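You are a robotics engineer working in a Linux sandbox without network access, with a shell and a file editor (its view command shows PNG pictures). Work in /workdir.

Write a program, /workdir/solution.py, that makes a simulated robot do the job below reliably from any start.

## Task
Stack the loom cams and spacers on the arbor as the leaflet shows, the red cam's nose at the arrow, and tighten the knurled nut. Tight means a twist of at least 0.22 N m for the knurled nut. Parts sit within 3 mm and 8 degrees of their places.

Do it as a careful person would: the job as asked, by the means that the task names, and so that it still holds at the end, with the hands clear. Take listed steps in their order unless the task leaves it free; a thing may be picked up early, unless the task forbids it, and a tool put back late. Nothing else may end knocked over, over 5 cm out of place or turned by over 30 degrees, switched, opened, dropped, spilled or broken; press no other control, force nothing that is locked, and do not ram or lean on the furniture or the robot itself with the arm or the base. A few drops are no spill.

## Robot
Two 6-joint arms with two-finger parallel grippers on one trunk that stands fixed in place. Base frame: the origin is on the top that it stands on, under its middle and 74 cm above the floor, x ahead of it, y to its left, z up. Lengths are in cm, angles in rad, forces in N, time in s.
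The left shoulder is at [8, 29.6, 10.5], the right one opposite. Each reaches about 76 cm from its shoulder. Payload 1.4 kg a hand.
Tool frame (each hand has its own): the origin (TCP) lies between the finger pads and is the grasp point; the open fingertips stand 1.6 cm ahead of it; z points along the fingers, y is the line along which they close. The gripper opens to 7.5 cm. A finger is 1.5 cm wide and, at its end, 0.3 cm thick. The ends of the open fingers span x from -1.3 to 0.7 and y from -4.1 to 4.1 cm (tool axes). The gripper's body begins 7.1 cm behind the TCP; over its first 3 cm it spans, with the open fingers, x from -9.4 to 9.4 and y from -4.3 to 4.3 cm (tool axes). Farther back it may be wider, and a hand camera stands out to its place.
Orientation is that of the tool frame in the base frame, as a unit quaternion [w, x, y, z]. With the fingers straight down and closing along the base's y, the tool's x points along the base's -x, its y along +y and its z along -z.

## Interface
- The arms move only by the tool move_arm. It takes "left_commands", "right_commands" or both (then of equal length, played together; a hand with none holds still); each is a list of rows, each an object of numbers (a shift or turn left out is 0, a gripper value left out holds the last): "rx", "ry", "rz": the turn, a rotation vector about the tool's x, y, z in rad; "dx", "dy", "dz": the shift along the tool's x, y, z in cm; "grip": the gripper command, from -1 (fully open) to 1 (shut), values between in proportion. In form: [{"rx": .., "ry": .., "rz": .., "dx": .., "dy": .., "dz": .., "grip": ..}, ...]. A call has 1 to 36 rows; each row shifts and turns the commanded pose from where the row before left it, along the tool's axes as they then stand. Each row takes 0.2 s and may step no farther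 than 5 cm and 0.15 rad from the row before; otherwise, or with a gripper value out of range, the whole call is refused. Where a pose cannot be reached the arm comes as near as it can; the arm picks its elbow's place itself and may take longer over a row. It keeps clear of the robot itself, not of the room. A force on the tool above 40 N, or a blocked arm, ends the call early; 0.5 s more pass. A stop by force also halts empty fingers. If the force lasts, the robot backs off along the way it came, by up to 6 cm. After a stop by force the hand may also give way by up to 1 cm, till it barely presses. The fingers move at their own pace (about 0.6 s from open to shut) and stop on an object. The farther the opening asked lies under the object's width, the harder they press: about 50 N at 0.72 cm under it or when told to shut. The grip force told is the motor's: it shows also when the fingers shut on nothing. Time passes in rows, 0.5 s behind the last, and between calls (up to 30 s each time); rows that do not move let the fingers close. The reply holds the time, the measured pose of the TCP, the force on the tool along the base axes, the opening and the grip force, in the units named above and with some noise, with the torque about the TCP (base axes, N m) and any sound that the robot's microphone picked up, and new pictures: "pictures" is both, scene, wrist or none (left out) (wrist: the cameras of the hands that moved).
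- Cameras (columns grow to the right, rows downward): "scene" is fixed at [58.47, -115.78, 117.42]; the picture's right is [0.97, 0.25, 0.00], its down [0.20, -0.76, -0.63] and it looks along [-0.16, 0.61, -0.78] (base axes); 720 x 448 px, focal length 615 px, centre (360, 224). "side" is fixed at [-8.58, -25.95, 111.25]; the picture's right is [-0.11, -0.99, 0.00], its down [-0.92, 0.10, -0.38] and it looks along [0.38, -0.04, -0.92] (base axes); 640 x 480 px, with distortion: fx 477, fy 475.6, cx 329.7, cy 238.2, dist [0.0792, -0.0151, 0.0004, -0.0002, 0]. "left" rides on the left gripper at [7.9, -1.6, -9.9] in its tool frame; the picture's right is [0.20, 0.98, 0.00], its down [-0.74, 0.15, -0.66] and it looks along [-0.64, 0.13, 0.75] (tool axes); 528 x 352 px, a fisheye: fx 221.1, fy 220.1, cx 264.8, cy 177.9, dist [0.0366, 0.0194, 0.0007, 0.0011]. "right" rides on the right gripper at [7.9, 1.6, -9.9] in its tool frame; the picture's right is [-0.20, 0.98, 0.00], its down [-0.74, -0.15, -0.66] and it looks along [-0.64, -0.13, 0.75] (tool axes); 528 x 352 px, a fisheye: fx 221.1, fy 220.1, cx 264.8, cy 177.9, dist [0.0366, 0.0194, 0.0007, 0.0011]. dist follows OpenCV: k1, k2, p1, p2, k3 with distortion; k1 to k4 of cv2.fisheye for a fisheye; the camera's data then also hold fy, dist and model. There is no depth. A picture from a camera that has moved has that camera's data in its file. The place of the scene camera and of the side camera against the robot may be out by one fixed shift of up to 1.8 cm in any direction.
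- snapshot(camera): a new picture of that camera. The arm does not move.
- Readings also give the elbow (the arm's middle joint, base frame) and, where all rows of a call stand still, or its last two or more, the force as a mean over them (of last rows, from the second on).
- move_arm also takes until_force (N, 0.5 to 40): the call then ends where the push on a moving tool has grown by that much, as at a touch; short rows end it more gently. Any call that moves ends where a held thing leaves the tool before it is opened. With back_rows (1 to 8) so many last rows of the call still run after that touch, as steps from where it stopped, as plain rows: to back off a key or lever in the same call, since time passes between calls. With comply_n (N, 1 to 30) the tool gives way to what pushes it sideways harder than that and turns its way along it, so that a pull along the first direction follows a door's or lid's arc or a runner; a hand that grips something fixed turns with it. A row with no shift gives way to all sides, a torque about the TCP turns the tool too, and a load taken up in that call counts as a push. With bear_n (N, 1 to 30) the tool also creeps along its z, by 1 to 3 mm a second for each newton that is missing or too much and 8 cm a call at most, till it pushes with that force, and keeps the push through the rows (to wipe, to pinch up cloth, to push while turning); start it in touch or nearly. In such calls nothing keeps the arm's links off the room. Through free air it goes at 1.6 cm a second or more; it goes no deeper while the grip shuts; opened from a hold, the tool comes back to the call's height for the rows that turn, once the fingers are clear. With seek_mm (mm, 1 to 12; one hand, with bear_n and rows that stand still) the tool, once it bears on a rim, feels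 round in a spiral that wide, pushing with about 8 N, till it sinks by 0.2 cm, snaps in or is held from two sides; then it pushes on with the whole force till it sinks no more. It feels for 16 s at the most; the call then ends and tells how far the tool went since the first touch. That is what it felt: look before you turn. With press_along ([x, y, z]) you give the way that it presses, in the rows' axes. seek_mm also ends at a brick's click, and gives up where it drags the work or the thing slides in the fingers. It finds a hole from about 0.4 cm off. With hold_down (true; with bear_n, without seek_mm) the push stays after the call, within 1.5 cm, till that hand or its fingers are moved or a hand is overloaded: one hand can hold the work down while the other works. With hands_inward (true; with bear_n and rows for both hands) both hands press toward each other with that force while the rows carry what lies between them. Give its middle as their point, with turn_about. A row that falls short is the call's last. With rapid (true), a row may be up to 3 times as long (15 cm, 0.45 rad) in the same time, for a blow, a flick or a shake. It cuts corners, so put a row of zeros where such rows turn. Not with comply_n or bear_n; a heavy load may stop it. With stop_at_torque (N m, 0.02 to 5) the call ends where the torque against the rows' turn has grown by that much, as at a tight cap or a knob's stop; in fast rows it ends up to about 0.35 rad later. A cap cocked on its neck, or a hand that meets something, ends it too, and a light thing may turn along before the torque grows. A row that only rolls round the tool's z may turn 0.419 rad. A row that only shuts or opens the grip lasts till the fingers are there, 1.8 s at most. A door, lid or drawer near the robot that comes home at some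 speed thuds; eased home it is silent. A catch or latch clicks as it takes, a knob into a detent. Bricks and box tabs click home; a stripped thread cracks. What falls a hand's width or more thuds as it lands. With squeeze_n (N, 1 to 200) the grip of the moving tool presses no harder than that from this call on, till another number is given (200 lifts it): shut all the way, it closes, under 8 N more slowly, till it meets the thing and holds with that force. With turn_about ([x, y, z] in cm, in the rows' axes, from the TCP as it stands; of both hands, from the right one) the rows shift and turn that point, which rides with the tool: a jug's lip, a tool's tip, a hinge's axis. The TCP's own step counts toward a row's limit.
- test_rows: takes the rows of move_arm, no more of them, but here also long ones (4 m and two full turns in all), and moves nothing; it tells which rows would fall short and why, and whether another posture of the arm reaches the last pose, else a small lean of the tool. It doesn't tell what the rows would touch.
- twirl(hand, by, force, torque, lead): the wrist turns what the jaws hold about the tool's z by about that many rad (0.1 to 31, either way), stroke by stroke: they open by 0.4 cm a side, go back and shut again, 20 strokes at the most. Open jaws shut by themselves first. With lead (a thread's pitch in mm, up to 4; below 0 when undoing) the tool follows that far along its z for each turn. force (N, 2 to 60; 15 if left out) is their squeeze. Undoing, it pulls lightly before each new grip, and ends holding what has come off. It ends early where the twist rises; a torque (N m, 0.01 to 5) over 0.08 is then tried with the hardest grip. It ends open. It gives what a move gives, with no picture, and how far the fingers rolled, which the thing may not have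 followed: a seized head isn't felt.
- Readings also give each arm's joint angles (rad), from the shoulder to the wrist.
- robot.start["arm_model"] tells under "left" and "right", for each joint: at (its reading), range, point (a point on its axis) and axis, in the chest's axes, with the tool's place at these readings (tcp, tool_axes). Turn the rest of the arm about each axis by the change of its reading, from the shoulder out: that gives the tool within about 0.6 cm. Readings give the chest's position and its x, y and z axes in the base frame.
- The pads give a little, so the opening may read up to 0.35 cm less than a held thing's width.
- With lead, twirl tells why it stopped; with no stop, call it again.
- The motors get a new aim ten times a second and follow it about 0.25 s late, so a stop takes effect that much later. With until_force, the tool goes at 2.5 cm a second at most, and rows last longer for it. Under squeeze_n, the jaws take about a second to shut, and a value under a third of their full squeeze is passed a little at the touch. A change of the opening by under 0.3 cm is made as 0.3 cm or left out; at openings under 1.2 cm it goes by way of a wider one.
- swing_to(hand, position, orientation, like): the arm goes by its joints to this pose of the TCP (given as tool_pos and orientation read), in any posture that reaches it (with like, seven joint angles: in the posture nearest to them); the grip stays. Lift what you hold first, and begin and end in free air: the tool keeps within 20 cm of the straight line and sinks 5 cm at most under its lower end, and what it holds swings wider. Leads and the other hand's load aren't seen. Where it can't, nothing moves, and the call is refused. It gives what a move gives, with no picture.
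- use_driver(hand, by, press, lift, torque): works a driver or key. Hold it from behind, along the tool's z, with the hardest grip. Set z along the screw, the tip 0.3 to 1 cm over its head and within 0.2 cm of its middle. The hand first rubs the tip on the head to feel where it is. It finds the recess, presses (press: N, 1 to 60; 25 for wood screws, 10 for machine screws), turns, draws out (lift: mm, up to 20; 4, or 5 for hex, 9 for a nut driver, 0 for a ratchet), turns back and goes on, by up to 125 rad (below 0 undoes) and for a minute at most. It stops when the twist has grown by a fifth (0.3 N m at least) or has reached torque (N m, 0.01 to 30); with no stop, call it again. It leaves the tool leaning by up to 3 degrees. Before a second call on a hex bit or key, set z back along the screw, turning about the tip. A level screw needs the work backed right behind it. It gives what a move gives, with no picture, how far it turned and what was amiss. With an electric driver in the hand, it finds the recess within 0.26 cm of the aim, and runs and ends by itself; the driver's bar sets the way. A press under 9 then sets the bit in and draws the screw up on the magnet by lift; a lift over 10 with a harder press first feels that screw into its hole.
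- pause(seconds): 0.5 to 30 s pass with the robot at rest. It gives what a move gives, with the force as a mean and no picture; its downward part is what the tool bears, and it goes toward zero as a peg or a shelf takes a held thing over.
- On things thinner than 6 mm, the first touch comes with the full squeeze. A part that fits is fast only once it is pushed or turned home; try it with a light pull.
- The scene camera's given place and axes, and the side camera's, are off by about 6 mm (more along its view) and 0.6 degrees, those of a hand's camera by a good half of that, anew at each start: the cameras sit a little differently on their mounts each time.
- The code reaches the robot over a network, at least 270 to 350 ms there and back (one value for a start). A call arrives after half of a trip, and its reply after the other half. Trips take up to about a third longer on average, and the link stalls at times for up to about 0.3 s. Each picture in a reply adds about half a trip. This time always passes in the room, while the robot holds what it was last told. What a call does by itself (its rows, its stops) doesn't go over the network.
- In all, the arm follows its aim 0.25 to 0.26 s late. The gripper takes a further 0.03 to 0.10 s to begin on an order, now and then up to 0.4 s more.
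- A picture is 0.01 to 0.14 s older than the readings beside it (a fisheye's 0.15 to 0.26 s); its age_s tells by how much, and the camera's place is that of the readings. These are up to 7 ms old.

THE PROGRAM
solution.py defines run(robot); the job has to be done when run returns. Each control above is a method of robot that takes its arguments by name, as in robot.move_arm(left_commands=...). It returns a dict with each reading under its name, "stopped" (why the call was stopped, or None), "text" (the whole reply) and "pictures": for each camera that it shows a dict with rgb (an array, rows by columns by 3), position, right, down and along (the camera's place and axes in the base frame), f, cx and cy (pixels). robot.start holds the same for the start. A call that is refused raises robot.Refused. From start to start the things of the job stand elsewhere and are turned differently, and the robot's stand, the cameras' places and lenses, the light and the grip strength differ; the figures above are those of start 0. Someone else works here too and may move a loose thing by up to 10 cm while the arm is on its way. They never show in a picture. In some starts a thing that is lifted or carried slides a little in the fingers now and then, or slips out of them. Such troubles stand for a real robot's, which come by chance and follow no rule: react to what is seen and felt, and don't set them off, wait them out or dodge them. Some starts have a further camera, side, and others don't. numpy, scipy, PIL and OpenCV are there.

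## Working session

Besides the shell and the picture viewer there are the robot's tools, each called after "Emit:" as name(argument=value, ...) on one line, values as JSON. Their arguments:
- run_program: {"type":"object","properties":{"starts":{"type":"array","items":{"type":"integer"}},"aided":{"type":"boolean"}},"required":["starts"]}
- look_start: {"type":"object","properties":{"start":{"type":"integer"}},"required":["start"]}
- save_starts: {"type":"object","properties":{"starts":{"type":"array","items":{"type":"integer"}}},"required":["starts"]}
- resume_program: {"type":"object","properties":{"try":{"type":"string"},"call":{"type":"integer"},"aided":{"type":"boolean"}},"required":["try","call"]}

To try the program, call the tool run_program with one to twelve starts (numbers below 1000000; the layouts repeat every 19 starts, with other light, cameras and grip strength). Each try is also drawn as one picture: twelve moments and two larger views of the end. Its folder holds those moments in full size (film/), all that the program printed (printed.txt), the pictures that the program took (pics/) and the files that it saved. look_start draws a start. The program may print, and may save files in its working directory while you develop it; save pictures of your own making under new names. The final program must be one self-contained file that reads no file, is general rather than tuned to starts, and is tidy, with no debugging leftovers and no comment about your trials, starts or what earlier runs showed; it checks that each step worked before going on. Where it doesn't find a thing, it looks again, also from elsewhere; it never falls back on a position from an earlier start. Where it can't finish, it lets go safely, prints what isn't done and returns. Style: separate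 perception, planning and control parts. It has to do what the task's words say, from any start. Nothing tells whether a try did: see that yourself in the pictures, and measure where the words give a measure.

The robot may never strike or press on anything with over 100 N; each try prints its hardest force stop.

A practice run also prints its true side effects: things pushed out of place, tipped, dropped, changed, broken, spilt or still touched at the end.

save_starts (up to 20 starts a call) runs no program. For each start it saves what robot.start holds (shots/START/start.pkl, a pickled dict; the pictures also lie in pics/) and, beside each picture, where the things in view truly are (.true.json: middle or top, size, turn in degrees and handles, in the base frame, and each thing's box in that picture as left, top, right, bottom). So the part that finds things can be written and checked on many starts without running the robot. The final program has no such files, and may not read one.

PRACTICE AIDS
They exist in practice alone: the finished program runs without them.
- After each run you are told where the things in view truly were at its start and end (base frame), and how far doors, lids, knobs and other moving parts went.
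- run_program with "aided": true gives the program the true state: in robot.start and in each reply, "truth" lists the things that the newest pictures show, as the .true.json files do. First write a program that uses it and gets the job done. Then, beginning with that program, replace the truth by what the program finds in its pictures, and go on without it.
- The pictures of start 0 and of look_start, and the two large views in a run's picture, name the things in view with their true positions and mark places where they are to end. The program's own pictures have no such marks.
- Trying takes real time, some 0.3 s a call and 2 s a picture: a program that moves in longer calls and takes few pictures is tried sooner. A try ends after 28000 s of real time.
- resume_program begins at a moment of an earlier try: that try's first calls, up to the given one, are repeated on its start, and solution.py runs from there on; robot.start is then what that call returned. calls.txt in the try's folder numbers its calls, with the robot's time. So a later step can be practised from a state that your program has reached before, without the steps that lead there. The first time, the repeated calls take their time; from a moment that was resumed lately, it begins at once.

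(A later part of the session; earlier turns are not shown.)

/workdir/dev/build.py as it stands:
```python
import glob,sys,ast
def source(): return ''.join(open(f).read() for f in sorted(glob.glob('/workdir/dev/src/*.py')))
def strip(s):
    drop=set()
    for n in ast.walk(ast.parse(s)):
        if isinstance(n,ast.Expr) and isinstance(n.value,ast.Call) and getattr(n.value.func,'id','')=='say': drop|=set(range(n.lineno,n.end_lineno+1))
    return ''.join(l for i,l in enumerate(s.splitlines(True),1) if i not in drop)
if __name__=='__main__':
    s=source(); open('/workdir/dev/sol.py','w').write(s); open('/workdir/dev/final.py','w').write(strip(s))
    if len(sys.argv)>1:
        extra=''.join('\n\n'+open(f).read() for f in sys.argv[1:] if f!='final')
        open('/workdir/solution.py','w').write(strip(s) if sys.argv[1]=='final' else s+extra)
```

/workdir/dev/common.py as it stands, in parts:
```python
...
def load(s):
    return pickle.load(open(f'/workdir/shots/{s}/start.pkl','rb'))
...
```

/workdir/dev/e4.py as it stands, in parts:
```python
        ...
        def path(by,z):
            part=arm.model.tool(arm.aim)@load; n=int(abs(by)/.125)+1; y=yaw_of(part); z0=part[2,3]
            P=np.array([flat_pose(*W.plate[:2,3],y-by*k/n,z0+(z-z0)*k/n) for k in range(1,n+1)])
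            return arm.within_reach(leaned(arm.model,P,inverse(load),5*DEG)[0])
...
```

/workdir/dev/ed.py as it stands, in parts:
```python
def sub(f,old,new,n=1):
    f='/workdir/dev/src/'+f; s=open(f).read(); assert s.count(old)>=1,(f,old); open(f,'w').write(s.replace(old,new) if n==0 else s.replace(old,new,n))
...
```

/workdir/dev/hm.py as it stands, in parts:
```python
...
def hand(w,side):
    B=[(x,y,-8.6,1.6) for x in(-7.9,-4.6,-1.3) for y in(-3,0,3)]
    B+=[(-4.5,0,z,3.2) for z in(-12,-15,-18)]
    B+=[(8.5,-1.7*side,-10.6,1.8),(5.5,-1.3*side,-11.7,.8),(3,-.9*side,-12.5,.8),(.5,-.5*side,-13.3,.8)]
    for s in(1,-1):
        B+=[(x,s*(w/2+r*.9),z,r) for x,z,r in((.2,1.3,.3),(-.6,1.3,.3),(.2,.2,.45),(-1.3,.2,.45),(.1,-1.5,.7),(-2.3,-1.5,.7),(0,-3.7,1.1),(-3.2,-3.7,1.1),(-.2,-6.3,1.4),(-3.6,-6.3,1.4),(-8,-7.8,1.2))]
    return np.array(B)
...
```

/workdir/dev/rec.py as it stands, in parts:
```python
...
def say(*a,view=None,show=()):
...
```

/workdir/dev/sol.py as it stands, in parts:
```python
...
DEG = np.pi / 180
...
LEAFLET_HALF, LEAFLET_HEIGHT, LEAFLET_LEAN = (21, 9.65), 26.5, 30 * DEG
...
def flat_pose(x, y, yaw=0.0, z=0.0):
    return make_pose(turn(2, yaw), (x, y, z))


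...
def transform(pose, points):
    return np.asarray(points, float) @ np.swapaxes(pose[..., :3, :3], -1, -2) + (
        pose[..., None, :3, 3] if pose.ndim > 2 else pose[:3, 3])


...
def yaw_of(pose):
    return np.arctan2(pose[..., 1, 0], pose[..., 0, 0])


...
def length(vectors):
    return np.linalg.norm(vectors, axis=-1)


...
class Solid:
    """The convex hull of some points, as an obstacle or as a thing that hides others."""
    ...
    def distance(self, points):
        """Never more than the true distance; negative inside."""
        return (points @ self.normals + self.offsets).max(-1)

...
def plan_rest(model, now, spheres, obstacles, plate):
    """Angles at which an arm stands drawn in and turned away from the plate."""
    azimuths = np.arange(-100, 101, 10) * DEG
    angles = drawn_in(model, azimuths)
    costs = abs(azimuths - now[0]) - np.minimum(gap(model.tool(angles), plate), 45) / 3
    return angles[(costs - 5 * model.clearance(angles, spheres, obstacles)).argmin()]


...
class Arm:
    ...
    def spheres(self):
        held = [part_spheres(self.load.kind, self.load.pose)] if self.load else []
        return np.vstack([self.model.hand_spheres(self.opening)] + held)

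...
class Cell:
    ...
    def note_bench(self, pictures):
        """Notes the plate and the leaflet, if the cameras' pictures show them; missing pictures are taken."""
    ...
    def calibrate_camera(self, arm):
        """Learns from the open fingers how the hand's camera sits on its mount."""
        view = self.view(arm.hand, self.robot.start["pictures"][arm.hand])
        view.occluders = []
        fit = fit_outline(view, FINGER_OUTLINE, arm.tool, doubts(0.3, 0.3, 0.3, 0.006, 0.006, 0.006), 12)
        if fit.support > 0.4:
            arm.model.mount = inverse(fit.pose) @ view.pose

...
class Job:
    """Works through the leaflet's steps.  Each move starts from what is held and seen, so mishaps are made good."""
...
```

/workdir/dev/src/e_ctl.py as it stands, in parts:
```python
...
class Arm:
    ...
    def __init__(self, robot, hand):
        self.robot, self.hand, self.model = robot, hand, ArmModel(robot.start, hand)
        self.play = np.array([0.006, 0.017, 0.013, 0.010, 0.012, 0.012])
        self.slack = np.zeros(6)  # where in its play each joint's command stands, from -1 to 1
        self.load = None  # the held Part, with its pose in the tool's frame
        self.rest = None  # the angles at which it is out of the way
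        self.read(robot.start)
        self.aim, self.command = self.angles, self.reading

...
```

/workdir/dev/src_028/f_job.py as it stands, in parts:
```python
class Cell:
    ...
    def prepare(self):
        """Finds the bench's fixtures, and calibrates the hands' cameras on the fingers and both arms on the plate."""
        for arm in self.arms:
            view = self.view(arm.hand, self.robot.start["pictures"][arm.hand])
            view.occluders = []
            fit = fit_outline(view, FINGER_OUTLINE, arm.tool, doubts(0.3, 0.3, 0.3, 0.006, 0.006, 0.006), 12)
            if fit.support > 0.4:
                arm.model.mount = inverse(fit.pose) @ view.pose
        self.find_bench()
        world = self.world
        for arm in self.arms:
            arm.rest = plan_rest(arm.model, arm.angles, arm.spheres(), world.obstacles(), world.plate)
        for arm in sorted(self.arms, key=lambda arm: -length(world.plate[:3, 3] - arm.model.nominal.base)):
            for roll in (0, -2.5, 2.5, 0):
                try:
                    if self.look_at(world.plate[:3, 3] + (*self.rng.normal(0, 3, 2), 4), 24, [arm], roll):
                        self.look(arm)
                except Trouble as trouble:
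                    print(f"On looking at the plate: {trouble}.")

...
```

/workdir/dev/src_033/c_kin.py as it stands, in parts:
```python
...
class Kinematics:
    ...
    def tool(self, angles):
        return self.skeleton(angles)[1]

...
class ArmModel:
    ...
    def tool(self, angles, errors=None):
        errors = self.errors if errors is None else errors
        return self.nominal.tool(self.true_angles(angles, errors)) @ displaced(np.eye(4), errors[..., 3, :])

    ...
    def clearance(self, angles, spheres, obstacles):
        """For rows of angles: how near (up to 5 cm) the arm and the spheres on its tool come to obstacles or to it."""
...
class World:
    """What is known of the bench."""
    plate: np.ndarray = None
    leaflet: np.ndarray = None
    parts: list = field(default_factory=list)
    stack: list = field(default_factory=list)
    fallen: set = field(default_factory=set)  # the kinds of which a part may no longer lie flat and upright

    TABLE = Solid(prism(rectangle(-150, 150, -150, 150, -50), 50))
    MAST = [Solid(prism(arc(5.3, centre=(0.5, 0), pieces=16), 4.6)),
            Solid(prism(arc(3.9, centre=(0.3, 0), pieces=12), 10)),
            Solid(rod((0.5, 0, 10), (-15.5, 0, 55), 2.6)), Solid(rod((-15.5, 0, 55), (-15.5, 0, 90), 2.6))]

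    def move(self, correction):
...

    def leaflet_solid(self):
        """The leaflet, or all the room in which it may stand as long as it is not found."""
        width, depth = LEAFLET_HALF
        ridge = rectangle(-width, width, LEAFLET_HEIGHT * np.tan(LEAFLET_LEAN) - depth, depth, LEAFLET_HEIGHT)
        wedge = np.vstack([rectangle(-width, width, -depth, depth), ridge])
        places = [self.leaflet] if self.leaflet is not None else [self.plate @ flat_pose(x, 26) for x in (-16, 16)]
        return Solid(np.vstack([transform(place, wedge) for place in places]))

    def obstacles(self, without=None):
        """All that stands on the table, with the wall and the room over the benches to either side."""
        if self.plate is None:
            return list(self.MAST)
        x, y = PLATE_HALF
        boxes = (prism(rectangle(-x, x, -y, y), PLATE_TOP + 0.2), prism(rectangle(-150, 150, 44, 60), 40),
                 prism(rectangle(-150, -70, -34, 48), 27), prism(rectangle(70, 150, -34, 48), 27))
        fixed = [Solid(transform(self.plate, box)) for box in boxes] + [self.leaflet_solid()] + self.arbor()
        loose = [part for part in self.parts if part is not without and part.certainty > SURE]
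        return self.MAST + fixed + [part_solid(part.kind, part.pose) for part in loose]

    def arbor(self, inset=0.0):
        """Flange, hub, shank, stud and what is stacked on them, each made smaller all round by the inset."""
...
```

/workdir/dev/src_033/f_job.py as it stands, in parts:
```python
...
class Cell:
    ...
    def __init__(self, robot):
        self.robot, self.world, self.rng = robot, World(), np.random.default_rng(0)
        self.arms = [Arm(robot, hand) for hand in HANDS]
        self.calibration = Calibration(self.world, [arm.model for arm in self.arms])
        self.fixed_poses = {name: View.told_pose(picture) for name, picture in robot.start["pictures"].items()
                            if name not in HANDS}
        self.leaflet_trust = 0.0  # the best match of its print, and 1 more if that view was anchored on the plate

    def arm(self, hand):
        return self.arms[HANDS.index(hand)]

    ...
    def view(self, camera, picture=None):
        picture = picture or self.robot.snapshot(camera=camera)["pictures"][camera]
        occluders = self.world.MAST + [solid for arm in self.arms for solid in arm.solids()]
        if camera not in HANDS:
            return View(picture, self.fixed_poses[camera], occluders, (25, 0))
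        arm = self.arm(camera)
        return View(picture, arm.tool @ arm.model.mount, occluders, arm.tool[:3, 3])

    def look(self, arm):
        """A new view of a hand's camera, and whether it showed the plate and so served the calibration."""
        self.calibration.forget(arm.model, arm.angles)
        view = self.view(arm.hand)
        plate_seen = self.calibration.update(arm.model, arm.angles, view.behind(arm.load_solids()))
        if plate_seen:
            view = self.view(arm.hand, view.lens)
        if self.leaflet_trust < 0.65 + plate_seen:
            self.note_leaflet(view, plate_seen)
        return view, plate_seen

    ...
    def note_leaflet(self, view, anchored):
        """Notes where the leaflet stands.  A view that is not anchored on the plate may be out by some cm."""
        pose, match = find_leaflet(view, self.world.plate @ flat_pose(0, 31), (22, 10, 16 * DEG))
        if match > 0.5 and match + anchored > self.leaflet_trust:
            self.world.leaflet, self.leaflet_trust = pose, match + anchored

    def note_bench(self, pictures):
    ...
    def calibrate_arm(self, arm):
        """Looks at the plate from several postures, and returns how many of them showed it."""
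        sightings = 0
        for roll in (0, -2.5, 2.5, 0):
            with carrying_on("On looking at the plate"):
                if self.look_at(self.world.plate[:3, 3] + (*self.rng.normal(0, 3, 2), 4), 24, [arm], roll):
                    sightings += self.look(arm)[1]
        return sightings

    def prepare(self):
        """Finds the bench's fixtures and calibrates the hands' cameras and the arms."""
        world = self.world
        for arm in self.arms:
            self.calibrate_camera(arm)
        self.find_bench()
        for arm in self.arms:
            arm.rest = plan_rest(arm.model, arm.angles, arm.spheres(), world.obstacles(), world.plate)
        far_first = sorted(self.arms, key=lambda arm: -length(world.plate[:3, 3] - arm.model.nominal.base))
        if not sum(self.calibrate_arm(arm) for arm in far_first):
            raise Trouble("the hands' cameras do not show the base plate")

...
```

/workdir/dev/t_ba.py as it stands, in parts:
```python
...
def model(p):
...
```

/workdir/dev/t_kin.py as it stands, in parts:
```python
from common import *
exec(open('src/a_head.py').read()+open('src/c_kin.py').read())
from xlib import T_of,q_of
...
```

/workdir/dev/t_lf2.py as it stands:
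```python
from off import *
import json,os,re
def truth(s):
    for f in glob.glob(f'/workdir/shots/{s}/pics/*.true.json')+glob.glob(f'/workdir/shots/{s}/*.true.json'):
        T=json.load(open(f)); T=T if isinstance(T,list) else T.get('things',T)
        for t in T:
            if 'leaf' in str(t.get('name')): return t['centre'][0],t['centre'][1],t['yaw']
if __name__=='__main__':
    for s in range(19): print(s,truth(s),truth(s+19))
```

```bash
cd /workdir/dev; export OMP_NUM_THREADS=1 OPENBLAS_NUM_THREADS=1; python - <<'E'
from ed import *
sub('c_kin.py','''    leaflet: np.ndarray = None
''','''    leaflet: np.ndarray = None
    leaflet_trust: float = 0.0  # the best match of its print, and 1 more if that view was anchored on the plate
''')
sub('c_kin.py','''    def leaflet_solid(self):
        """The leaflet, or all the room in which it may stand as long as it is not found."""
        width, depth = LEAFLET_HALF
''','''    def leaflet_solid(self, margin=0.0):
        """The leaflet, or all the room in which it may stand as long as it is not found."""
        width, depth = np.add(LEAFLET_HALF, margin)
''')
sub('c_kin.py','''        fixed = [Solid(transform(self.plate, box)) for box in boxes] + [self.leaflet_solid()] + self.arbor()
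''','''        leaflet = self.leaflet_solid(margin=5.0 if 0 < self.leaflet_trust < 1 else 1.0)
        fixed = [Solid(transform(self.plate, box)) for box in boxes] + [leaflet] + self.arbor()
''')
sub('f_job.py','''        self.leaflet_trust = 0.0  # the best match of its print, and 1 more if that view was anchored on the plate
''','')
sub('f_job.py','''            view = self.view(arm.hand, view.lens)
        if self.leaflet_trust < 0.65 + plate_seen:
            self.note_leaflet(view, plate_seen)
''','''            view, arm.sightings = self.view(arm.hand, view.lens), arm.sightings + 1
        anchored = plate_seen or arm.sightings >= 3
        if self.world.leaflet_trust < 0.65 + anchored:
            self.note_leaflet(view, anchored)
''')
sub('f_job.py','''        if match > 0.5 and match + anchored > self.leaflet_trust:
            self.world.leaflet, self.leaflet_trust = pose, match + anchored
''','''        if match > 0.5 and match + anchored > self.world.leaflet_trust:
            self.world.leaflet, self.world.leaflet_trust = pose, match + anchored
            say("leaflet", pose[:2, 3], yaw_of(pose) / DEG, match + anchored)
''')
sub('f_job.py','''        """Looks at the plate from several postures, and returns how many of them showed it."""
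        sightings = 0
        for roll''','''        """Looks at the plate from several postures."""
        for roll''')
sub('f_job.py','''                    sightings += self.look(arm)[1]
        return sightings
''','''                    self.look(arm)
''')
sub('f_job.py','''        far_first = sorted(self.arms, key=lambda arm: -length(world.plate[:3, 3] - arm.model.nominal.base))
        if not sum(self.calibrate_arm(arm) for arm in far_first):
''','''        for arm in sorted(self.arms, key=lambda arm: -length(world.plate[:3, 3] - arm.model.nominal.base)):
            self.calibrate_arm(arm)
        if not any(arm.sightings for arm in self.arms):
''')
sub('e_ctl.py','''        self.rest = None  # the angles at which it is out of the way
''','''        self.rest = None  # the angles at which it is out of the way
        self.sightings = 0  # how many of its camera's pictures have served its calibration
''')
E
cd ..; python dev/build.py; python dev/lint.py; cd dev; (timeout 560 python t_lf6.py 0 & timeout 560 python t_lf6.py 1; wait)
```

```text
once: ['__add__']
undefined: {'trouble', 'refusal'}
2061 lines; 0 long []
030_start100 5 knurled nut 4.0 [(1.5, 'r', 0, 105, False), (1.9, 'r', 0, -30, False)]
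030_start105 10 spacer 4.6 [(0.5, 'l', 0, -75, False), (0.9, 'l', 0, 105, False)]
030_start107 12 blue cam 4.5 [(2.3, 'l', -12, 16, False), (2.6, 'l', -12, 16, False)]
030_start109 14 thrust collar 4.3 [(0.7, 'l', 0, -105, False), (1.0, 'l', 12, 30, False)]
031_start113 18 thrust collar 3.5 [(1.3, 'r', 12, -30, False), (2.4, 'r', 12, -30, False)]
031_start124 10 spacer 4.5 [(0.5, 'l', 0, -75, False), (1.0, 'l', 0, 105, False)]
031_start128 14 thrust collar 4.3 [(0.7, 'l', 0, -105, False), (1.1, 'l', 12, 30, False)]
031_start114 0 spacer 10.8 [(0.9, 'r', 0, 150, False), (1.4, 'r', -12, 180, False)]
031_start123 9 yellow cam 3.4 [(5.5, 'l', -12, -164, False), (inf, 'l', 0, 180, False)]
032_start2090 0 spacer 10.5 [(0.9, 'r', 0, 150, False), (1.5, 'r', -12, 180, False)]
```

```bash
cd /workdir/dev; export OMP_NUM_THREADS=1 OPENBLAS_NUM_THREADS=1; python - <<'E'
from ed import *
sub('c_kin.py','''        leaflet = self.leaflet_solid(margin=5.0 if 0 < self.leaflet_trust < 1 else 1.0)
''','''        leaflet = self.leaflet_solid(margin=5.0 if 0 < self.leaflet_trust < 1 else 0.0)
''')
E
cd ..; python dev/build.py; python dev/lint.py; cat > dev/t_33b.py <<'E'
from off import *
from t_lf2 import truth
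# first calibration swings from many starts, with the true leaflet
for s in [int(x) for x in sys.argv[1:]]:
  st=pickle.load(open(f'/workdir/shots/{s}/start.pkl','rb')); tr=truth(s%19) or (62,7.9,-46)
  for drop in (0,1):
    if drop and not st['pictures'].pop('side',None): continue
    J=Job(types.SimpleNamespace(start=st)); C=J.cell; W=J.world
    for a in C.arms: C.calibrate_camera(a)
    C.note_bench(st['pictures'])
    if W.plate is None: continue
    L=World(W.plate,flat_pose(tr[0],tr[1],tr[2]*DEG)).leaflet_solid(); out=[]
    for a in C.arms:
        a.rest=plan_rest(a.model,a.angles,a.spheres(),W.obstacles(),W.plate)
        def follow(path,a=a):
            c=(L.distance(transform(a.model.tool(np.array(path)),a.spheres()[:,:3]))-a.spheres()[:,3]).min(); c=min(c,a.model.clearance(np.array(path),a.spheres(),[L]).min() if c<5 else c)
            out.append(f'{a.hand[0]}{len(path)}:{c:.1f}'); a.angles=a.aim=path[-1]
        a.follow=follow
    C.look=lambda arm:out.append('L')
    for a in sorted(C.arms,key=lambda arm:-length(W.plate[:3,3]-arm.model.nominal.base)): C.calibrate_arm(a)
    print(s,s%19,drop,f'{W.leaflet_trust:.2f}',' '.join(out),flush=True)
E
cd dev; (timeout 560 python t_33b.py $(seq 0 2 38) > /tmp/o1 2>&1 & timeout 560 python t_33b.py $(seq 1 2 38) >/tmp/o2 2>&1; wait); cat /tmp/o1 /tmp/o2
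```

```text
once: ['__add__']
undefined: {'trouble', 'refusal'}
2061 lines; 0 long []
0 0 0 0.96 r32:53.1 l46:8.6 L l33:14.5 L l16:14.7 L l15:15.8 L l48:7.5 r44:25.4 L r65:20.8 L r62:20.8 L r7:24.6 L
0 0 1 0.95 r32:53.1 l50:8.9 L l15:19.4 L l15:19.5 L l17:18.3 L l43:8.0 r44:26.4 L r65:21.7 L r61:21.7 L r7:25.5 L
2 2 0 0.87 l33:2.3 r31:7.5 L r40:25.9 L r74:15.2 L r7:15.7 L r48:17.4 l55:15.9 L l14:16.6 L l60:16.6 L
2 2 1 0.00 l31:2.3 r32:5.7 L r40:26.1 L r71:16.7 L r9:17.1 L r48:17.0 l44:14.1 L l6:16.5 L l79:17.1 L
4 4 0 0.80 l25:5.7 r31:7.3 L r32:22.8 L r57:16.4 L r5:15.5 L r44:11.5 l45:11.8 L l8:12.7 L l67:16.7 L
4 4 1 0.80 l26:5.7 r29:6.9 L r36:17.0 L r10:17.0 L r5:16.2 L r44:12.2 l44:12.5 L l11:13.5 L l69:20.5 L
6 6 0 0.91 l35:20.2 r69:3.3 L r10:20.6 L r14:15.5 L r39:15.8 l58:23.9 L l6:22.1 L l45:22.2 L
6 6 1 0.90 l35:20.2 r59:3.3 L r10:20.6 L r14:15.5 L r39:15.8 l58:23.9 L l6:22.1 L l45:22.2 L
8 8 0 0.81 l34:9.9 r29:10.5 L r41:25.8 L r36:25.7 L r37:15.9 L r52:15.4 l69:24.3 L l22:21.8 L l28:21.9 L l33:23.4 L
8 8 1 0.75 l34:9.9 r29:10.5 L r41:25.8 L r36:25.7 L r37:15.9 L r52:15.4 l69:24.3 L l22:21.8 L l28:21.9 L l33:23.4 L
10 10 0 0.60 l26:5.9 r30:10.7 L r34:27.0 L r65:16.5 L r9:16.6 L r53:15.9 l47:18.9 L l9:22.3 L l9:20.7 L l6:17.5 L
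10 10 1 0.00 l26:5.9 r32:11.2 L r38:26.9 L r71:17.1 L r11:17.4 L r45:19.0 l42:16.9 L l6:18.3 L l87:18.7 L
12 12 0 0.83 l34:10.0 r30:7.6 L r41:14.1 L r36:16.5 L r5:23.0 L r40:16.4 l48:22.7 L l45:23.0 L l40:29.3 L l16:23.7 L
12 12 1 0.83 l34:10.0 r30:7.6 L r41:14.1 L r36:16.5 L r5:23.0 L r40:16.4 l48:22.7 L l45:23.0 L l40:29.3 L l16:23.7 L
14 14 0 0.87 l28:9.1 r24:9.3 L r30:24.7 L r4:31.8 L r61:16.2 L r50:16.1 l45:20.0 L l10:20.4 L l74:20.5 L l4:31.9 L
18 18 0 0.87 l25:10.8 r27:8.7 L r31:22.8 L r61:19.5 L r10:15.7 L r48:14.9 l61:16.4 L l70:11.2 L l66:11.3 L l12:28.2 L
18 18 1 0.61 l25:10.8 r28:8.8 L r31:23.8 L r60:20.5 L r10:16.8 L r46:15.7 l61:16.2 L l66:12.2 L l65:12.3 L l12:29.2 L
20 1 0 0.82 l34:6.0 r29:6.4 L r15:24.7 L r13:28.2 L r34:25.6 L r57:12.9 l68:21.6 L l80:21.0 L l14:21.1 L l34:24.9 L
20 1 1 0.00 l34:6.0 r37:9.5 L r15:25.1 L r12:28.6 L r34:26.0 L r57:13.0 l68:21.9 L l80:21.4 L l15:21.5 L l34:25.3 L
22 3 0 0.96 l31:35.5 r54:16.8 L r13:12.1 L r5:12.2 L r37:13.1 l45:8.7 L l31:6.6 L l40:9.5 L l12:12.1 L
22 3 1 0.96 l31:35.5 r54:16.6 L r13:11.9 L r5:12.0 L r37:12.9 l46:8.1 L l31:6.4 L l40:9.2 L l12:11.9 L
24 5 0 0.89 l26:10.6 r27:9.9 L r31:25.5 L r64:22.1 L r8:19.5 L r45:18.3 l48:22.6 L l9:21.8 L l68:22.0 L l5:32.1 L
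24 5 1 0.00 l25:10.6 r27:10.0 L r30:23.3 L r67:19.9 L r8:17.4 L r45:17.0 l46:21.3 L l38:23.9 L l49:25.0 L l6:25.7 L
26 7 0 0.77 l34:5.1 r23:9.2 L r8:26.7 L r14:28.7 L r32:19.5 L r50:17.5 l62:19.1 L l38:29.0 L l37:23.6 L
26 7 1 0.63 l32:5.1 r23:8.8 L r36:24.8 L r39:27.5 L r32:17.7 L r51:16.4 l66:19.4 L l14:20.5 L l27:20.6 L l31:20.6 L
28 9 0 0.88 l26:11.8 r25:7.6 L r36:24.3 L r76:15.3 L r38:15.6 L r45:19.4 l49:22.0 L l14:23.6 L l72:23.6 L l14:27.6 L
28 9 1 0.79 l28:11.8 r24:7.0 L r35:23.8 L r7:27.9 L r62:16.5 L r48:15.7 l45:20.9 L l25:20.9 L l36:27.2 L l10:27.3 L
30 11 0 0.95 l34:4.1 r23:11.4 L r36:23.0 L r70:13.4 L r8:13.8 L r51:18.8 l47:14.8 L l12:17.3 L l76:17.7 L l8:29.5 L
30 11 1 0.73 l34:4.1 r23:11.3 L r36:22.9 L r70:13.2 L r8:13.6 L r49:19.1 l46:14.8 L l12:17.2 L l76:17.6 L l8:29.3 L
32 13 0 0.81 l37:17.4 r56:5.4 L r10:19.8 L r14:15.5 L r43:6.1 l44:24.4 L l34:22.0 L l41:19.7 L l12:19.9 L
32 13 1 0.77 l37:17.4 r52:5.2 L r10:19.8 L r14:15.5 L r49:6.3 l44:24.4 L l34:22.0 L l41:19.7 L l12:19.9 L
34 15 0 0.89 l29:8.6 r24:11.3 L r31:24.7 L r7:29.8 L r70:16.8 L r50:16.7 l46:18.8 L l11:19.4 L l77:19.8 L l5:31.4 L
34 15 1 0.77 l29:8.6 r24:11.1 L r33:24.2 L r6:29.2 L r69:17.0 L r52:16.2 l45:18.6 L l10:18.9 L l75:19.2 L l5:30.8 L
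36 17 0 0.90 l28:6.4 r30:7.5 L r40:23.5 L r76:12.2 L r11:12.6 L r48:13.5 l42:16.8 L l6:17.1 L l22:17.9 L l71:27.1 L
36 17 1 0.59 l30:6.3 r23:3.8 L r36:23.0 L r12:27.4 L r11:27.5 L r54:12.6 l63:19.4 L l13:19.5 L l58:19.5 L l20:21.3 L
38 0 0 0.97 r32:53.1 l40:7.3 L l35:14.9 L l16:15.1 L l15:15.7 L l41:7.9 r47:25.3 L r68:20.3 L r67:21.7 L r13:20.4 L
38 0 1 0.94 r32:53.1 l53:5.4 L l16:17.0 L l14:17.1 L l13:15.7 L l42:5.8 r47:23.7 L r61:20.1 L r61:20.0 L r16:18.8 L
1 1 0 0.82 l34:6.0 r34:7.9 L r15:25.4 L r12:28.9 L r33:26.7 L r56:13.4 l53:20.3 L l13:21.2 L l51:20.8 L l47:23.4 L
1 1 1 0.74 l34:6.0 r23:5.4 L r35:24.2 L r39:26.9 L r36:17.0 L r52:14.1 l43:22.5 L l38:20.6 L l40:20.6 L l37:21.0 L
3 3 0 0.96 l31:35.4 r54:16.0 L r13:11.4 L r5:11.4 L r36:12.4 l46:7.8 L l30:6.0 L l40:9.0 L l12:11.9 L
3 3 1 0.96 l31:35.4 r45:15.6 L r13:11.2 L r5:11.2 L r38:12.2 l46:10.0 L l32:7.0 L l40:9.1 L l21:11.7 L
5 5 0 0.93 l25:10.6 r28:10.1 L r31:25.5 L r65:21.9 L r8:19.4 L r44:18.4 l47:22.4 L l37:25.8 L l45:27.0 L l6:27.7 L
5 5 1 0.69 l25:10.6 r27:10.0 L r32:24.5 L r69:20.9 L r8:18.4 L r44:17.7 l46:21.9 L l57:24.8 L l29:24.5 L
7 7 0 0.70 l34:5.1 r23:8.9 L r7:25.6 L r36:19.1 L r6:18.1 L r50:15.7 l62:18.6 L l35:28.1 L l38:19.6 L
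7 7 1 0.00 l32:5.1 r36:10.3 L r14:24.3 L r13:27.4 L r7:20.5 L r42:15.3 l50:17.6 L l12:18.6 L l15:18.7 L l10:21.5 L
9 9 0 0.91 l28:11.8 r25:7.7 L r30:25.9 L r4:32.5 L r63:17.0 L r51:15.5 l44:24.6 L l42:26.2 L l57:26.6 L l11:30.0 L
9 9 1 0.00 l28:11.8 r24:7.3 L r33:24.7 L r7:31.3 L r59:14.1 L r49:13.4 l61:22.1 L l16:21.0 L l27:21.4 L l10:30.8 L
11 11 0 0.88 l34:4.1 r23:11.4 L r36:22.0 L r43:22.1 L r13:22.3 L r56:20.0 l44:13.4 L l15:14.5 L l63:19.3 L l7:27.2 L
11 11 1 0.66 l28:4.1 r23:11.1 L r35:21.8 L r7:25.5 L r62:17.0 L r47:16.9 l66:14.6 L l22:20.7 L l14:21.0 L
13 13 0 0.88 l35:16.2 r49:5.2 L r17:17.4 L r10:17.2 L r37:6.5 l46:22.6 L l31:20.1 L l41:18.7 L l12:18.9 L
15 15 0 0.88 l29:8.6 r23:10.9 L r38:24.3 L r10:28.9 L r62:18.5 L r47:18.1 l66:19.4 L l15:25.8 L l10:26.0 L
15 15 1 0.88 l29:8.6 r23:10.9 L r38:24.3 L r10:28.9 L r62:18.5 L r47:18.1 l66:19.4 L l15:25.8 L l10:26.0 L
17 17 0 0.91 l28:6.3 r31:6.2 L r40:23.2 L r72:11.8 L r7:12.3 L r49:13.2 l41:16.2 L l6:16.3 L l75:17.0 L l13:30.1 L
17 17 1 0.85 l28:6.3 r32:7.9 L r40:23.6 L r76:12.3 L r11:12.6 L r47:13.6 l43:16.4 L l6:16.7 L l72:17.4 L l13:30.5 L
19 0 0 0.95 r32:53.1 l42:8.6 L l32:15.4 L l15:15.6 L l15:16.7 L l41:7.6 r46:25.9 L r68:21.0 L r66:22.1 L r7:23.9 L
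19 0 1 0.94 r32:53.1 l49:7.9 L l15:18.2 L l14:18.3 L l17:17.2 L l45:5.8 r46:24.9 L r58:21.1 L r67:21.1 L r7:22.9 L
21 2 0 0.87 l29:2.2 r34:7.5 L r38:25.6 L r71:15.3 L r71:15.4 L r51:15.6 l58:14.8 L l14:17.3 L l9:17.5 L l23:11.0 L
21 2 1 0.57 l29:2.2 r32:5.5 L r38:25.6 L r71:15.3 L r71:15.4 L r51:15.6 l58:14.8 L l14:17.3 L l9:17.5 L l23:11.0 L
23 4 0 0.81 l25:5.7 r29:7.2 L r30:22.7 L r57:15.5 L r5:14.7 L r44:11.1 l46:12.0 L l74:12.9 L l73:19.1 L
23 4 1 0.80 l26:5.7 r28:6.7 L r30:22.9 L r56:15.8 L r5:14.9 L r43:11.8 l45:15.4 L l8:16.4 L l66:20.1 L
25 6 0 0.92 l35:20.1 r64:3.1 L r11:20.0 L r9:19.6 L r28:19.8 l47:26.3 L l41:18.5 L l47:20.3 L l64:22.0 L
25 6 1 0.92 l35:20.1 r64:3.1 L r11:20.0 L r9:19.6 L r28:19.8 l47:26.3 L l41:18.5 L l47:20.3 L l64:22.0 L
27 8 0 0.78 l34:9.8 r27:11.1 L r39:26.7 L r47:28.7 L r11:27.4 L r34:18.9 l51:23.5 L l20:24.4 L l70:24.5 L l41:27.5 L
27 8 1 0.72 l34:9.8 r27:11.1 L r39:26.7 L r47:28.7 L r11:27.4 L r34:18.9 l51:23.5 L l20:24.4 L l70:24.5 L l41:27.5 L
29 10 0 0.70 l28:6.0 r27:10.4 L r36:20.0 L r10:19.9 L r5:18.9 L r47:16.1 l62:18.1 L l13:21.9 L l31:22.2 L l15:31.2 L
29 10 1 0.70 l28:6.0 r26:10.1 L r36:19.0 L r65:19.1 L r7:29.2 L r54:16.6 l47:20.4 L l10:20.6 L l10:20.9 L l54:24.2 L
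31 12 0 0.82 l34:10.0 r29:7.6 L r36:16.6 L r37:16.7 L r9:23.2 L r37:16.7 l65:23.3 L l16:20.1 L l67:20.2 L l13:23.4 L
31 12 1 0.82 l34:10.0 r31:7.5 L r12:25.1 L r10:24.6 L r7:23.8 L r40:16.6 l64:24.4 L l16:20.8 L l75:20.9 L l18:24.0 L
33 14 0 0.89 l28:9.0 r24:9.5 L r31:24.0 L r7:28.4 L r72:15.3 L r52:15.0 l46:19.3 L l10:19.6 L l72:19.7 L l11:30.2 L
33 14 1 0.86 l28:9.0 r24:9.5 L r31:24.0 L r7:28.4 L r72:15.3 L r52:15.0 l46:19.3 L l10:19.6 L l72:19.7 L l11:30.2 L
35 16 0 0.75 l28:5.1 r24:9.2 L r31:22.5 L r9:26.6 L r64:14.4 L r49:14.5 l47:15.7 L l11:16.7 L l81:16.9 L l13:28.4 L
35 16 1 0.70 l28:5.1 r23:8.7 L r33:21.7 L r10:25.9 L r68:14.5 L r52:13.7 l46:15.6 L l12:17.1 L l76:18.3 L l13:27.6 L
37 18 0 0.90 l25:10.8 r28:8.7 L r30:24.3 L r8:29.6 L r9:29.7 L r53:19.1 l60:16.8 L l66:13.1 L l10:13.4 L l68:20.1 L
37 18 1 0.80 l25:10.8 r28:8.8 L r31:23.5 L r66:20.0 L r8:17.8 L r44:17.0 l47:19.0 L l58:23.1 L l29:22.8 L
```

```bash
cd /workdir/dev; export OMP_NUM_THREADS=1 OPENBLAS_NUM_THREADS=1; sed 's/^    if W.plate is None: continue/    if W.plate is None: continue\n    W.leaflet_trust=1.9/; s/C.look=lambda arm:out.append(.L.)/C.look=lambda arm:out.append("L"); real=C.look_at; C.look_at=lambda *a,**k:real(*a,**k) or out.append("NONE")/' t_33b.py > /tmp/t_33c.py; cp /tmp/t_33c.py t_33c.py; python t_33c.py 2 4 7 6 13 25
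```

```text
2 2 0 1.90 l33:2.3 r27:5.4 L r33:25.8 L r60:19.9 L r8:16.7 L NONE r44:14.9 l47:10.8 L l31:13.8 L l40:20.7 L
2 2 1 1.90 l31:2.3 r32:5.7 L r40:26.1 L r71:16.7 L r9:17.1 L r48:17.0 l44:14.1 L l6:16.5 L l79:17.1 L NONE
4 4 0 1.90 l25:5.7 r31:7.3 L r32:22.8 L r57:16.4 L r5:15.5 L NONE r44:11.5 l45:11.8 L l8:12.7 L l67:16.7 L
4 4 1 1.90 l26:5.7 r29:6.9 L r36:17.0 L r10:17.0 L r5:16.2 L NONE r44:12.2 l44:12.5 L l11:13.5 L l69:20.5 L
7 7 0 1.90 l34:5.1 r23:8.9 L r7:25.6 L r36:19.1 L r6:18.1 L NONE r50:15.7 l62:18.6 L l35:28.1 L l38:19.6 L
7 7 1 1.90 l32:5.1 r36:10.3 L r14:24.3 L r13:27.4 L r7:20.5 L r42:15.3 l50:17.6 L l12:18.6 L l15:18.7 L l10:21.5 L
6 6 0 1.90 NONE l35:20.2 r56:1.7 L r10:20.6 L r14:15.5 L r39:3.3 l58:23.9 L NONE l6:22.1 L l45:22.2 L
6 6 1 1.90 NONE l35:20.2 r53:1.9 L r10:20.6 L r14:15.5 L r39:15.8 l58:23.9 L NONE l6:22.1 L l45:22.2 L
13 13 0 1.90 NONE l35:16.2 r47:1.8 L r17:17.4 L r10:17.2 L r34:3.9 l46:22.6 L NONE l67:19.1 L l11:17.2 L
25 6 0 1.90 NONE l35:20.1 r55:1.8 L r11:20.0 L r9:19.6 L r31:3.3 l47:26.3 L l41:18.5 L l47:20.3 L l64:22.0 L
25 6 1 1.90 NONE l35:20.1 r55:1.8 L r11:20.0 L r9:19.6 L r31:3.3 l47:26.3 L l41:18.5 L l47:20.3 L l64:22.0 L
```

```bash
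cd /workdir; cp -r dev/src dev/src_034; python dev/build.py dev/rec.py dev/e8.py; tail -12 solution.py
```

```text
real_run=run; real_init=Job.__init__
def init(s,robot):
    global JOB
    real_init(s,robot); JOB=s
Job.__init__=init
def run(robot):
    robot.start['pictures'].pop('side',None)
    R=Recorder(robot)
    try: real_run(R)
    except Exception: print(traceback.format_exc()[-600:])
    print('calls',len(R.log)); R.save()
```

Emit:
run_program(starts=[13,14,16,36,3008,3005,3015,3004])

```text
start 13: the program ran to its end; ended at 1209 s after 547 calls; force stops 0; side effects: none; picture: runs/034_start13/film.png
truly, at the start (base frame, cm): loom cam middle [47.8, 27.1, 0.6], turned -5.0 degrees; cam spacer middle [29.9, 32.4, 0.6], turned 68.0 degrees; loom cam middle [18.1, 1.5, 0.6], turned 168.0 degrees; cam spacer middle [56.1, 36.5, 0.6], turned 153.0 degrees; loom cam middle [33.2, 50.7, 0.6], turned 125.0 degrees; cam spacer middle [17.0, 32.4, 0.6], turned 152.0 degrees; loom cam middle [40.2, 15.0, 0.6], turned 24.0 degrees; thrust collar middle [-0.5, 13.8, 0.5], turned -28.0 degrees; knurled nut middle [18.8, -12.8, 0.9], turned -132.0 degrees; cam leaflet middle [54.5, 3.4, 13.3], turned -131.0 degrees
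truly, at the end (base frame, cm): loom cam middle [31.6, 21.9, 3.6], turned -135.0 degrees; cam spacer middle [32.4, 22.7, 7.2], turned 41.0 degrees; loom cam middle [33.2, 22.0, 6.0], turned -45.0 degrees; cam spacer middle [32.4, 22.8, 9.6], turned 136.0 degrees; loom cam middle [33.2, 23.6, 8.4], turned 45.0 degrees; cam spacer middle [32.4, 22.8, 4.8], turned -153.0 degrees; loom cam middle [31.5, 23.6, 10.8], turned 135.0 degrees; thrust collar middle [32.4, 22.8, 11.9], turned -134.0 degrees; knurled nut middle [32.4, 22.8, 13.3], turned 112.0 degrees; cam leaflet middle [54.5, 3.4, 13.3], turned -131.0 degrees
Step 3: the left arm stopped short: stopped in row 7 (left hand): the held thing left the tool; the commanded pose is now the measured one.
Step 7: the left arm stopped short: stopped in row 9 (left hand): the held thing left the tool; the commanded pose is now the measured one.
Done: all parts are seated on the arbor and the nut is tight.
calls 548

start 14: the program ran to its end; ended at 1399 s after 604 calls; force stops 0; side effects: none; picture: runs/034_start14/film.png
truly, at the start (base frame, cm): loom cam middle [29.8, 20.1, 0.6], turned -142.0 degrees; cam spacer middle [25.5, 34.8, 0.6], turned 145.0 degrees; loom cam middle [24.1, -19.4, 0.6], turned -110.0 degrees; cam spacer middle [44.5, 36.1, 0.6], turned -45.0 degrees; loom cam middle [34.4, 46.3, 0.6], turned 25.0 degrees; cam spacer middle [13.0, 5.5, 0.6], turned 62.0 degrees; loom cam middle [34.0, -13.2, 0.6], turned -29.0 degrees; thrust collar middle [44.8, 4.8, 0.5], turned 11.0 degrees; knurled nut middle [39.5, -23.2, 0.9], turned 64.0 degrees; cam leaflet middle [58.9, 10.2, 13.3], turned -90.0 degrees
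truly, at the end (base frame, cm): loom cam middle [26.8, 7.8, 3.6], turned -90.0 degrees; cam spacer middle [26.9, 9.0, 7.2], turned -104.0 degrees; loom cam middle [28.0, 9.0, 6.0], turned 0.0 degrees; cam spacer middle [26.8, 8.9, 9.6], turned -55.0 degrees; loom cam middle [26.8, 10.2, 8.4], turned 90.0 degrees; cam spacer middle [26.9, 9.0, 4.8], turned -135.0 degrees; loom cam middle [25.6, 9.0, 10.8], turned -179.0 degrees; thrust collar middle [26.8, 8.9, 11.9], turned -148.0 degrees; knurled nut middle [26.8, 9.0, 13.3], turned -117.0 degrees
Done: all parts are seated on the arbor and the nut is tight.
calls 605

start 16: the program ran to its end; ended at 1253 s after 585 calls; force stops 0; side effects: none; picture: runs/034_start16/film.png
truly, at the start (base frame, cm): loom cam middle [24.4, 21.3, 0.6], turned 44.0 degrees; cam spacer middle [27.6, 30.2, 0.6], turned -46.0 degrees; loom cam middle [21.6, -22.4, 0.6], turned -113.0 degrees; cam spacer middle [43.9, 41.9, 0.6], turned -150.0 degrees; loom cam middle [16.4, 40.4, 0.6], turned 126.0 degrees; cam spacer middle [22.8, -4.7, 0.6], turned -46.0 degrees; loom cam middle [34.6, -11.8, 0.6], turned 53.0 degrees; thrust collar middle [43.0, -22.4, 0.5], turned -92.0 degrees; knurled nut middle [41.3, -31.2, 0.9], turned 66.0 degrees; cam leaflet middle [55.8, 12.1, 13.3], turned -86.0 degrees
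truly, at the end (base frame, cm): loom cam middle [26.8, 7.8, 3.6], turned -89.0 degrees; cam spacer middle [26.8, 9.0, 9.6], turned -58.0 degrees; loom cam middle [28.0, 9.0, 6.0], turned -1.0 degrees; cam spacer middle [26.8, 9.0, 4.8], turned 179.0 degrees; loom cam middle [26.8, 10.2, 8.4], turned 90.0 degrees; cam spacer middle [26.8, 9.0, 7.2], turned 143.0 degrees; loom cam middle [25.6, 9.0, 10.8], turned 180.0 degrees; thrust collar middle [26.8, 9.0, 11.9], turned 87.0 degrees; knurled nut middle [26.8, 9.0, 13.3], turned -91.0 degrees
Done: all parts are seated on the arbor and the nut is tight.
calls 586

start 36: the program ran to its end; ended at 1371 s after 661 calls; force stops 0; side effects: none; picture: runs/034_start36/film.png
truly, at the start (base frame, cm): loom cam middle [29.7, 20.6, 0.6], turned -135.0 degrees; cam spacer middle [11.4, 14.0, 0.6], turned -11.0 degrees; loom cam middle [14.8, -17.4, 0.6], turned -8.0 degrees; cam spacer middle [30.3, 38.2, 0.6], turned -44.0 degrees; loom cam middle [25.5, 49.6, 0.6], turned 154.0 degrees; cam spacer middle [23.0, -15.7, 0.6], turned 156.0 degrees; loom cam middle [30.8, -0.1, 0.6], turned -120.0 degrees; thrust collar middle [33.1, 8.4, 0.5], turned -170.0 degrees; knurled nut middle [44.4, -24.1, 0.9], turned -122.0 degrees; cam leaflet middle [53.8, 8.6, 13.3], turned -97.0 degrees
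truly, at the end (base frame, cm): loom cam middle [21.8, 7.8, 3.6], turned -90.0 degrees; cam spacer middle [21.8, 9.0, 7.2], turned 148.0 degrees; loom cam middle [23.0, 9.0, 6.0], turned 0.0 degrees; cam spacer middle [21.8, 9.0, 4.8], turned -34.0 degrees; loom cam middle [21.8, 10.2, 8.4], turned 90.0 degrees; cam spacer middle [21.7, 9.0, 9.6], turned -176.0 degrees; loom cam middle [20.6, 9.0, 10.8], turned 180.0 degrees; thrust collar middle [21.8, 8.9, 11.9], turned -114.0 degrees; knurled nut middle [21.8, 9.0, 13.3], turned -98.0 degrees
Step 8: the left arm stopped short: stopped in row 9 (left hand): the held thing left the tool; the commanded pose is now the measured one.
Step 9: the left arm stopped short: stopped in row 9 (left hand): the held thing left the tool; the commanded pose is now the measured one.
Done: all parts are seated on the arbor and the nut is tight.
calls 662

start 3008: the program ran to its end; ended at 1146 s after 508 calls; force stops 0; side effects: none; picture: runs/034_start3008/film.png
truly, at the start (base frame, cm): loom cam middle [45.9, 28.2, 0.6], turned -161.0 degrees; cam spacer middle [32.2, 35.9, 0.6], turned -102.0 degrees; loom cam middle [6.4, 13.1, 0.6], turned -85.0 degrees; cam spacer middle [60.3, 32.3, 0.6], turned -121.0 degrees; loom cam middle [44.1, 43.8, 0.6], turned -168.0 degrees; cam spacer middle [15.6, 31.6, 0.6], turned 102.0 degrees; loom cam middle [37.3, 8.6, 0.6], turned 65.0 degrees; thrust collar middle [6.0, -10.7, 0.5], turned 131.0 degrees; knurled nut middle [17.4, 3.4, 0.9], turned 118.0 degrees; cam leaflet middle [50.5, -3.7, 13.3], turned -138.0 degrees
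truly, at the end (base frame, cm): loom cam middle [31.6, 21.9, 3.6], turned -134.0 degrees; cam spacer middle [32.4, 22.8, 4.8], turned -117.0 degrees; loom cam middle [33.2, 21.9, 6.0], turned -45.0 degrees; cam spacer middle [32.4, 22.8, 9.6], turned 103.0 degrees; loom cam middle [33.2, 23.6, 8.4], turned 45.0 degrees; cam spacer middle [32.4, 22.7, 7.2], turned -83.0 degrees; loom cam middle [31.5, 23.7, 10.8], turned 135.0 degrees; thrust collar middle [32.3, 22.7, 11.9], turned 145.0 degrees; knurled nut middle [32.4, 22.8, 13.3], turned 131.0 degrees; cam leaflet middle [50.5, -3.7, 13.3], turned -138.0 degrees
Done: all parts are seated on the arbor and the nut is tight.
calls 509

start 3005: the program ran to its end; ended at 1210 s after 589 calls; force stops 0; side effects: none; picture: runs/034_start3005/film.png
truly, at the start (base frame, cm): loom cam middle [47.5, 24.0, 0.6], turned 19.0 degrees; cam spacer middle [25.4, 42.2, 0.6], turned -144.0 degrees; loom cam middle [20.7, -9.9, 0.6], turned -125.0 degrees; cam spacer middle [47.5, 40.3, 0.6], turned 166.0 degrees; loom cam middle [44.1, 55.8, 0.6], turned -123.0 degrees; cam spacer middle [29.6, 9.1, 0.6], turned 140.0 degrees; loom cam middle [23.2, 14.4, 0.6], turned 50.0 degrees; thrust collar middle [26.0, 31.2, 0.5], turned -166.0 degrees; knurled nut middle [23.2, -22.0, 0.9], turned -33.0 degrees
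truly, at the end (base frame, cm): loom cam middle [31.5, 21.9, 3.6], turned -137.0 degrees; cam spacer middle [32.5, 22.7, 4.8], turned -30.0 degrees; loom cam middle [33.2, 21.9, 6.0], turned -45.0 degrees; cam spacer middle [32.4, 22.8, 7.2], turned -47.0 degrees; loom cam middle [33.2, 23.7, 8.4], turned 45.0 degrees; cam spacer middle [32.3, 22.7, 9.6], turned -104.0 degrees; loom cam middle [31.6, 23.6, 10.8], turned 134.0 degrees; thrust collar middle [32.3, 22.8, 11.9], turned -171.0 degrees; knurled nut middle [32.4, 22.8, 13.3], turned 85.0 degrees
Step 9: the right arm stopped short: stopped in row 6 (right hand): the held thing left the tool; the commanded pose is now the measured one.
Step 9: the knurled nut catches on the arbor.
Done: all parts are seated on the arbor and the nut is tight.
calls 590

start 3015: the program ran to its end; ended at 1158 s after 569 calls; force stops 0; side effects: none; picture: runs/034_start3015/film.png
truly, at the start (base frame, cm): loom cam middle [47.8, 27.1, 0.6], turned -5.0 degrees; cam spacer middle [29.9, 32.4, 0.6], turned 68.0 degrees; loom cam middle [18.1, 1.5, 0.6], turned 168.0 degrees; cam spacer middle [56.1, 36.5, 0.6], turned 153.0 degrees; loom cam middle [33.2, 50.7, 0.6], turned 125.0 degrees; cam spacer middle [17.0, 32.4, 0.6], turned 152.0 degrees; loom cam middle [40.2, 15.0, 0.6], turned 24.0 degrees; thrust collar middle [-0.5, 13.8, 0.5], turned -28.0 degrees; knurled nut middle [18.8, -12.8, 0.9], turned -132.0 degrees; cam leaflet middle [54.5, 3.4, 13.3], turned -131.0 degrees
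truly, at the end (base frame, cm): loom cam middle [31.6, 21.9, 3.6], turned -134.0 degrees; cam spacer middle [32.4, 22.7, 7.2], turned 51.0 degrees; loom cam middle [33.2, 22.0, 6.0], turned -44.0 degrees; cam spacer middle [32.4, 22.8, 9.6], turned 135.0 degrees; loom cam middle [33.3, 23.6, 8.4], turned 45.0 degrees; cam spacer middle [32.4, 22.7, 4.8], turned -164.0 degrees; loom cam middle [31.5, 23.6, 10.8], turned 135.0 degrees; thrust collar middle [32.4, 22.7, 11.9], turned 106.0 degrees; knurled nut middle [32.4, 22.8, 13.3], turned -120.0 degrees
Step 2: the left arm stopped short: stopped in row 9 (left hand): the held thing left the tool; the commanded pose is now the measured one.
Done: all parts are seated on the arbor and the nut is tight.
calls 570

start 3004: the program ran to its end; ended at 1311 s after 569 calls; force stops 0; side effects: none; picture: runs/034_start3004/film.png
truly, at the start (base frame, cm): loom cam middle [28.8, 20.1, 0.6], turned 97.0 degrees; cam spacer middle [6.9, 7.0, 0.6], turned 102.0 degrees; loom cam middle [17.3, -16.1, 0.6], turned 74.0 degrees; cam spacer middle [27.1, 27.3, 0.6], turned 5.0 degrees; loom cam middle [24.4, 35.9, 0.6], turned 80.0 degrees; cam spacer middle [10.1, -1.4, 0.6], turned -44.0 degrees; loom cam middle [22.8, -2.2, 0.6], turned 54.0 degrees; thrust collar middle [32.7, -3.3, 0.5], turned -74.0 degrees; knurled nut middle [31.3, -23.7, 0.9], turned 110.0 degrees; cam leaflet middle [50.9, 6.8, 13.3], turned -86.0 degrees
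truly, at the end (base frame, cm): loom cam middle [16.8, 7.8, 3.6], turned -89.0 degrees; cam spacer middle [16.7, 9.0, 9.6], turned 122.0 degrees; loom cam middle [18.0, 9.0, 6.0], turned 0.0 degrees; cam spacer middle [16.8, 9.1, 4.8], turned 124.0 degrees; loom cam middle [16.8, 10.2, 8.4], turned 90.0 degrees; cam spacer middle [16.8, 9.0, 7.2], turned 37.0 degrees; loom cam middle [15.6, 9.0, 10.8], turned 180.0 degrees; thrust collar middle [16.8, 9.0, 11.9], turned -145.0 degrees; knurled nut middle [16.8, 9.0, 13.3], turned -87.0 degrees
Done: all parts are seated on the arbor and the nut is tight.
calls 570
```

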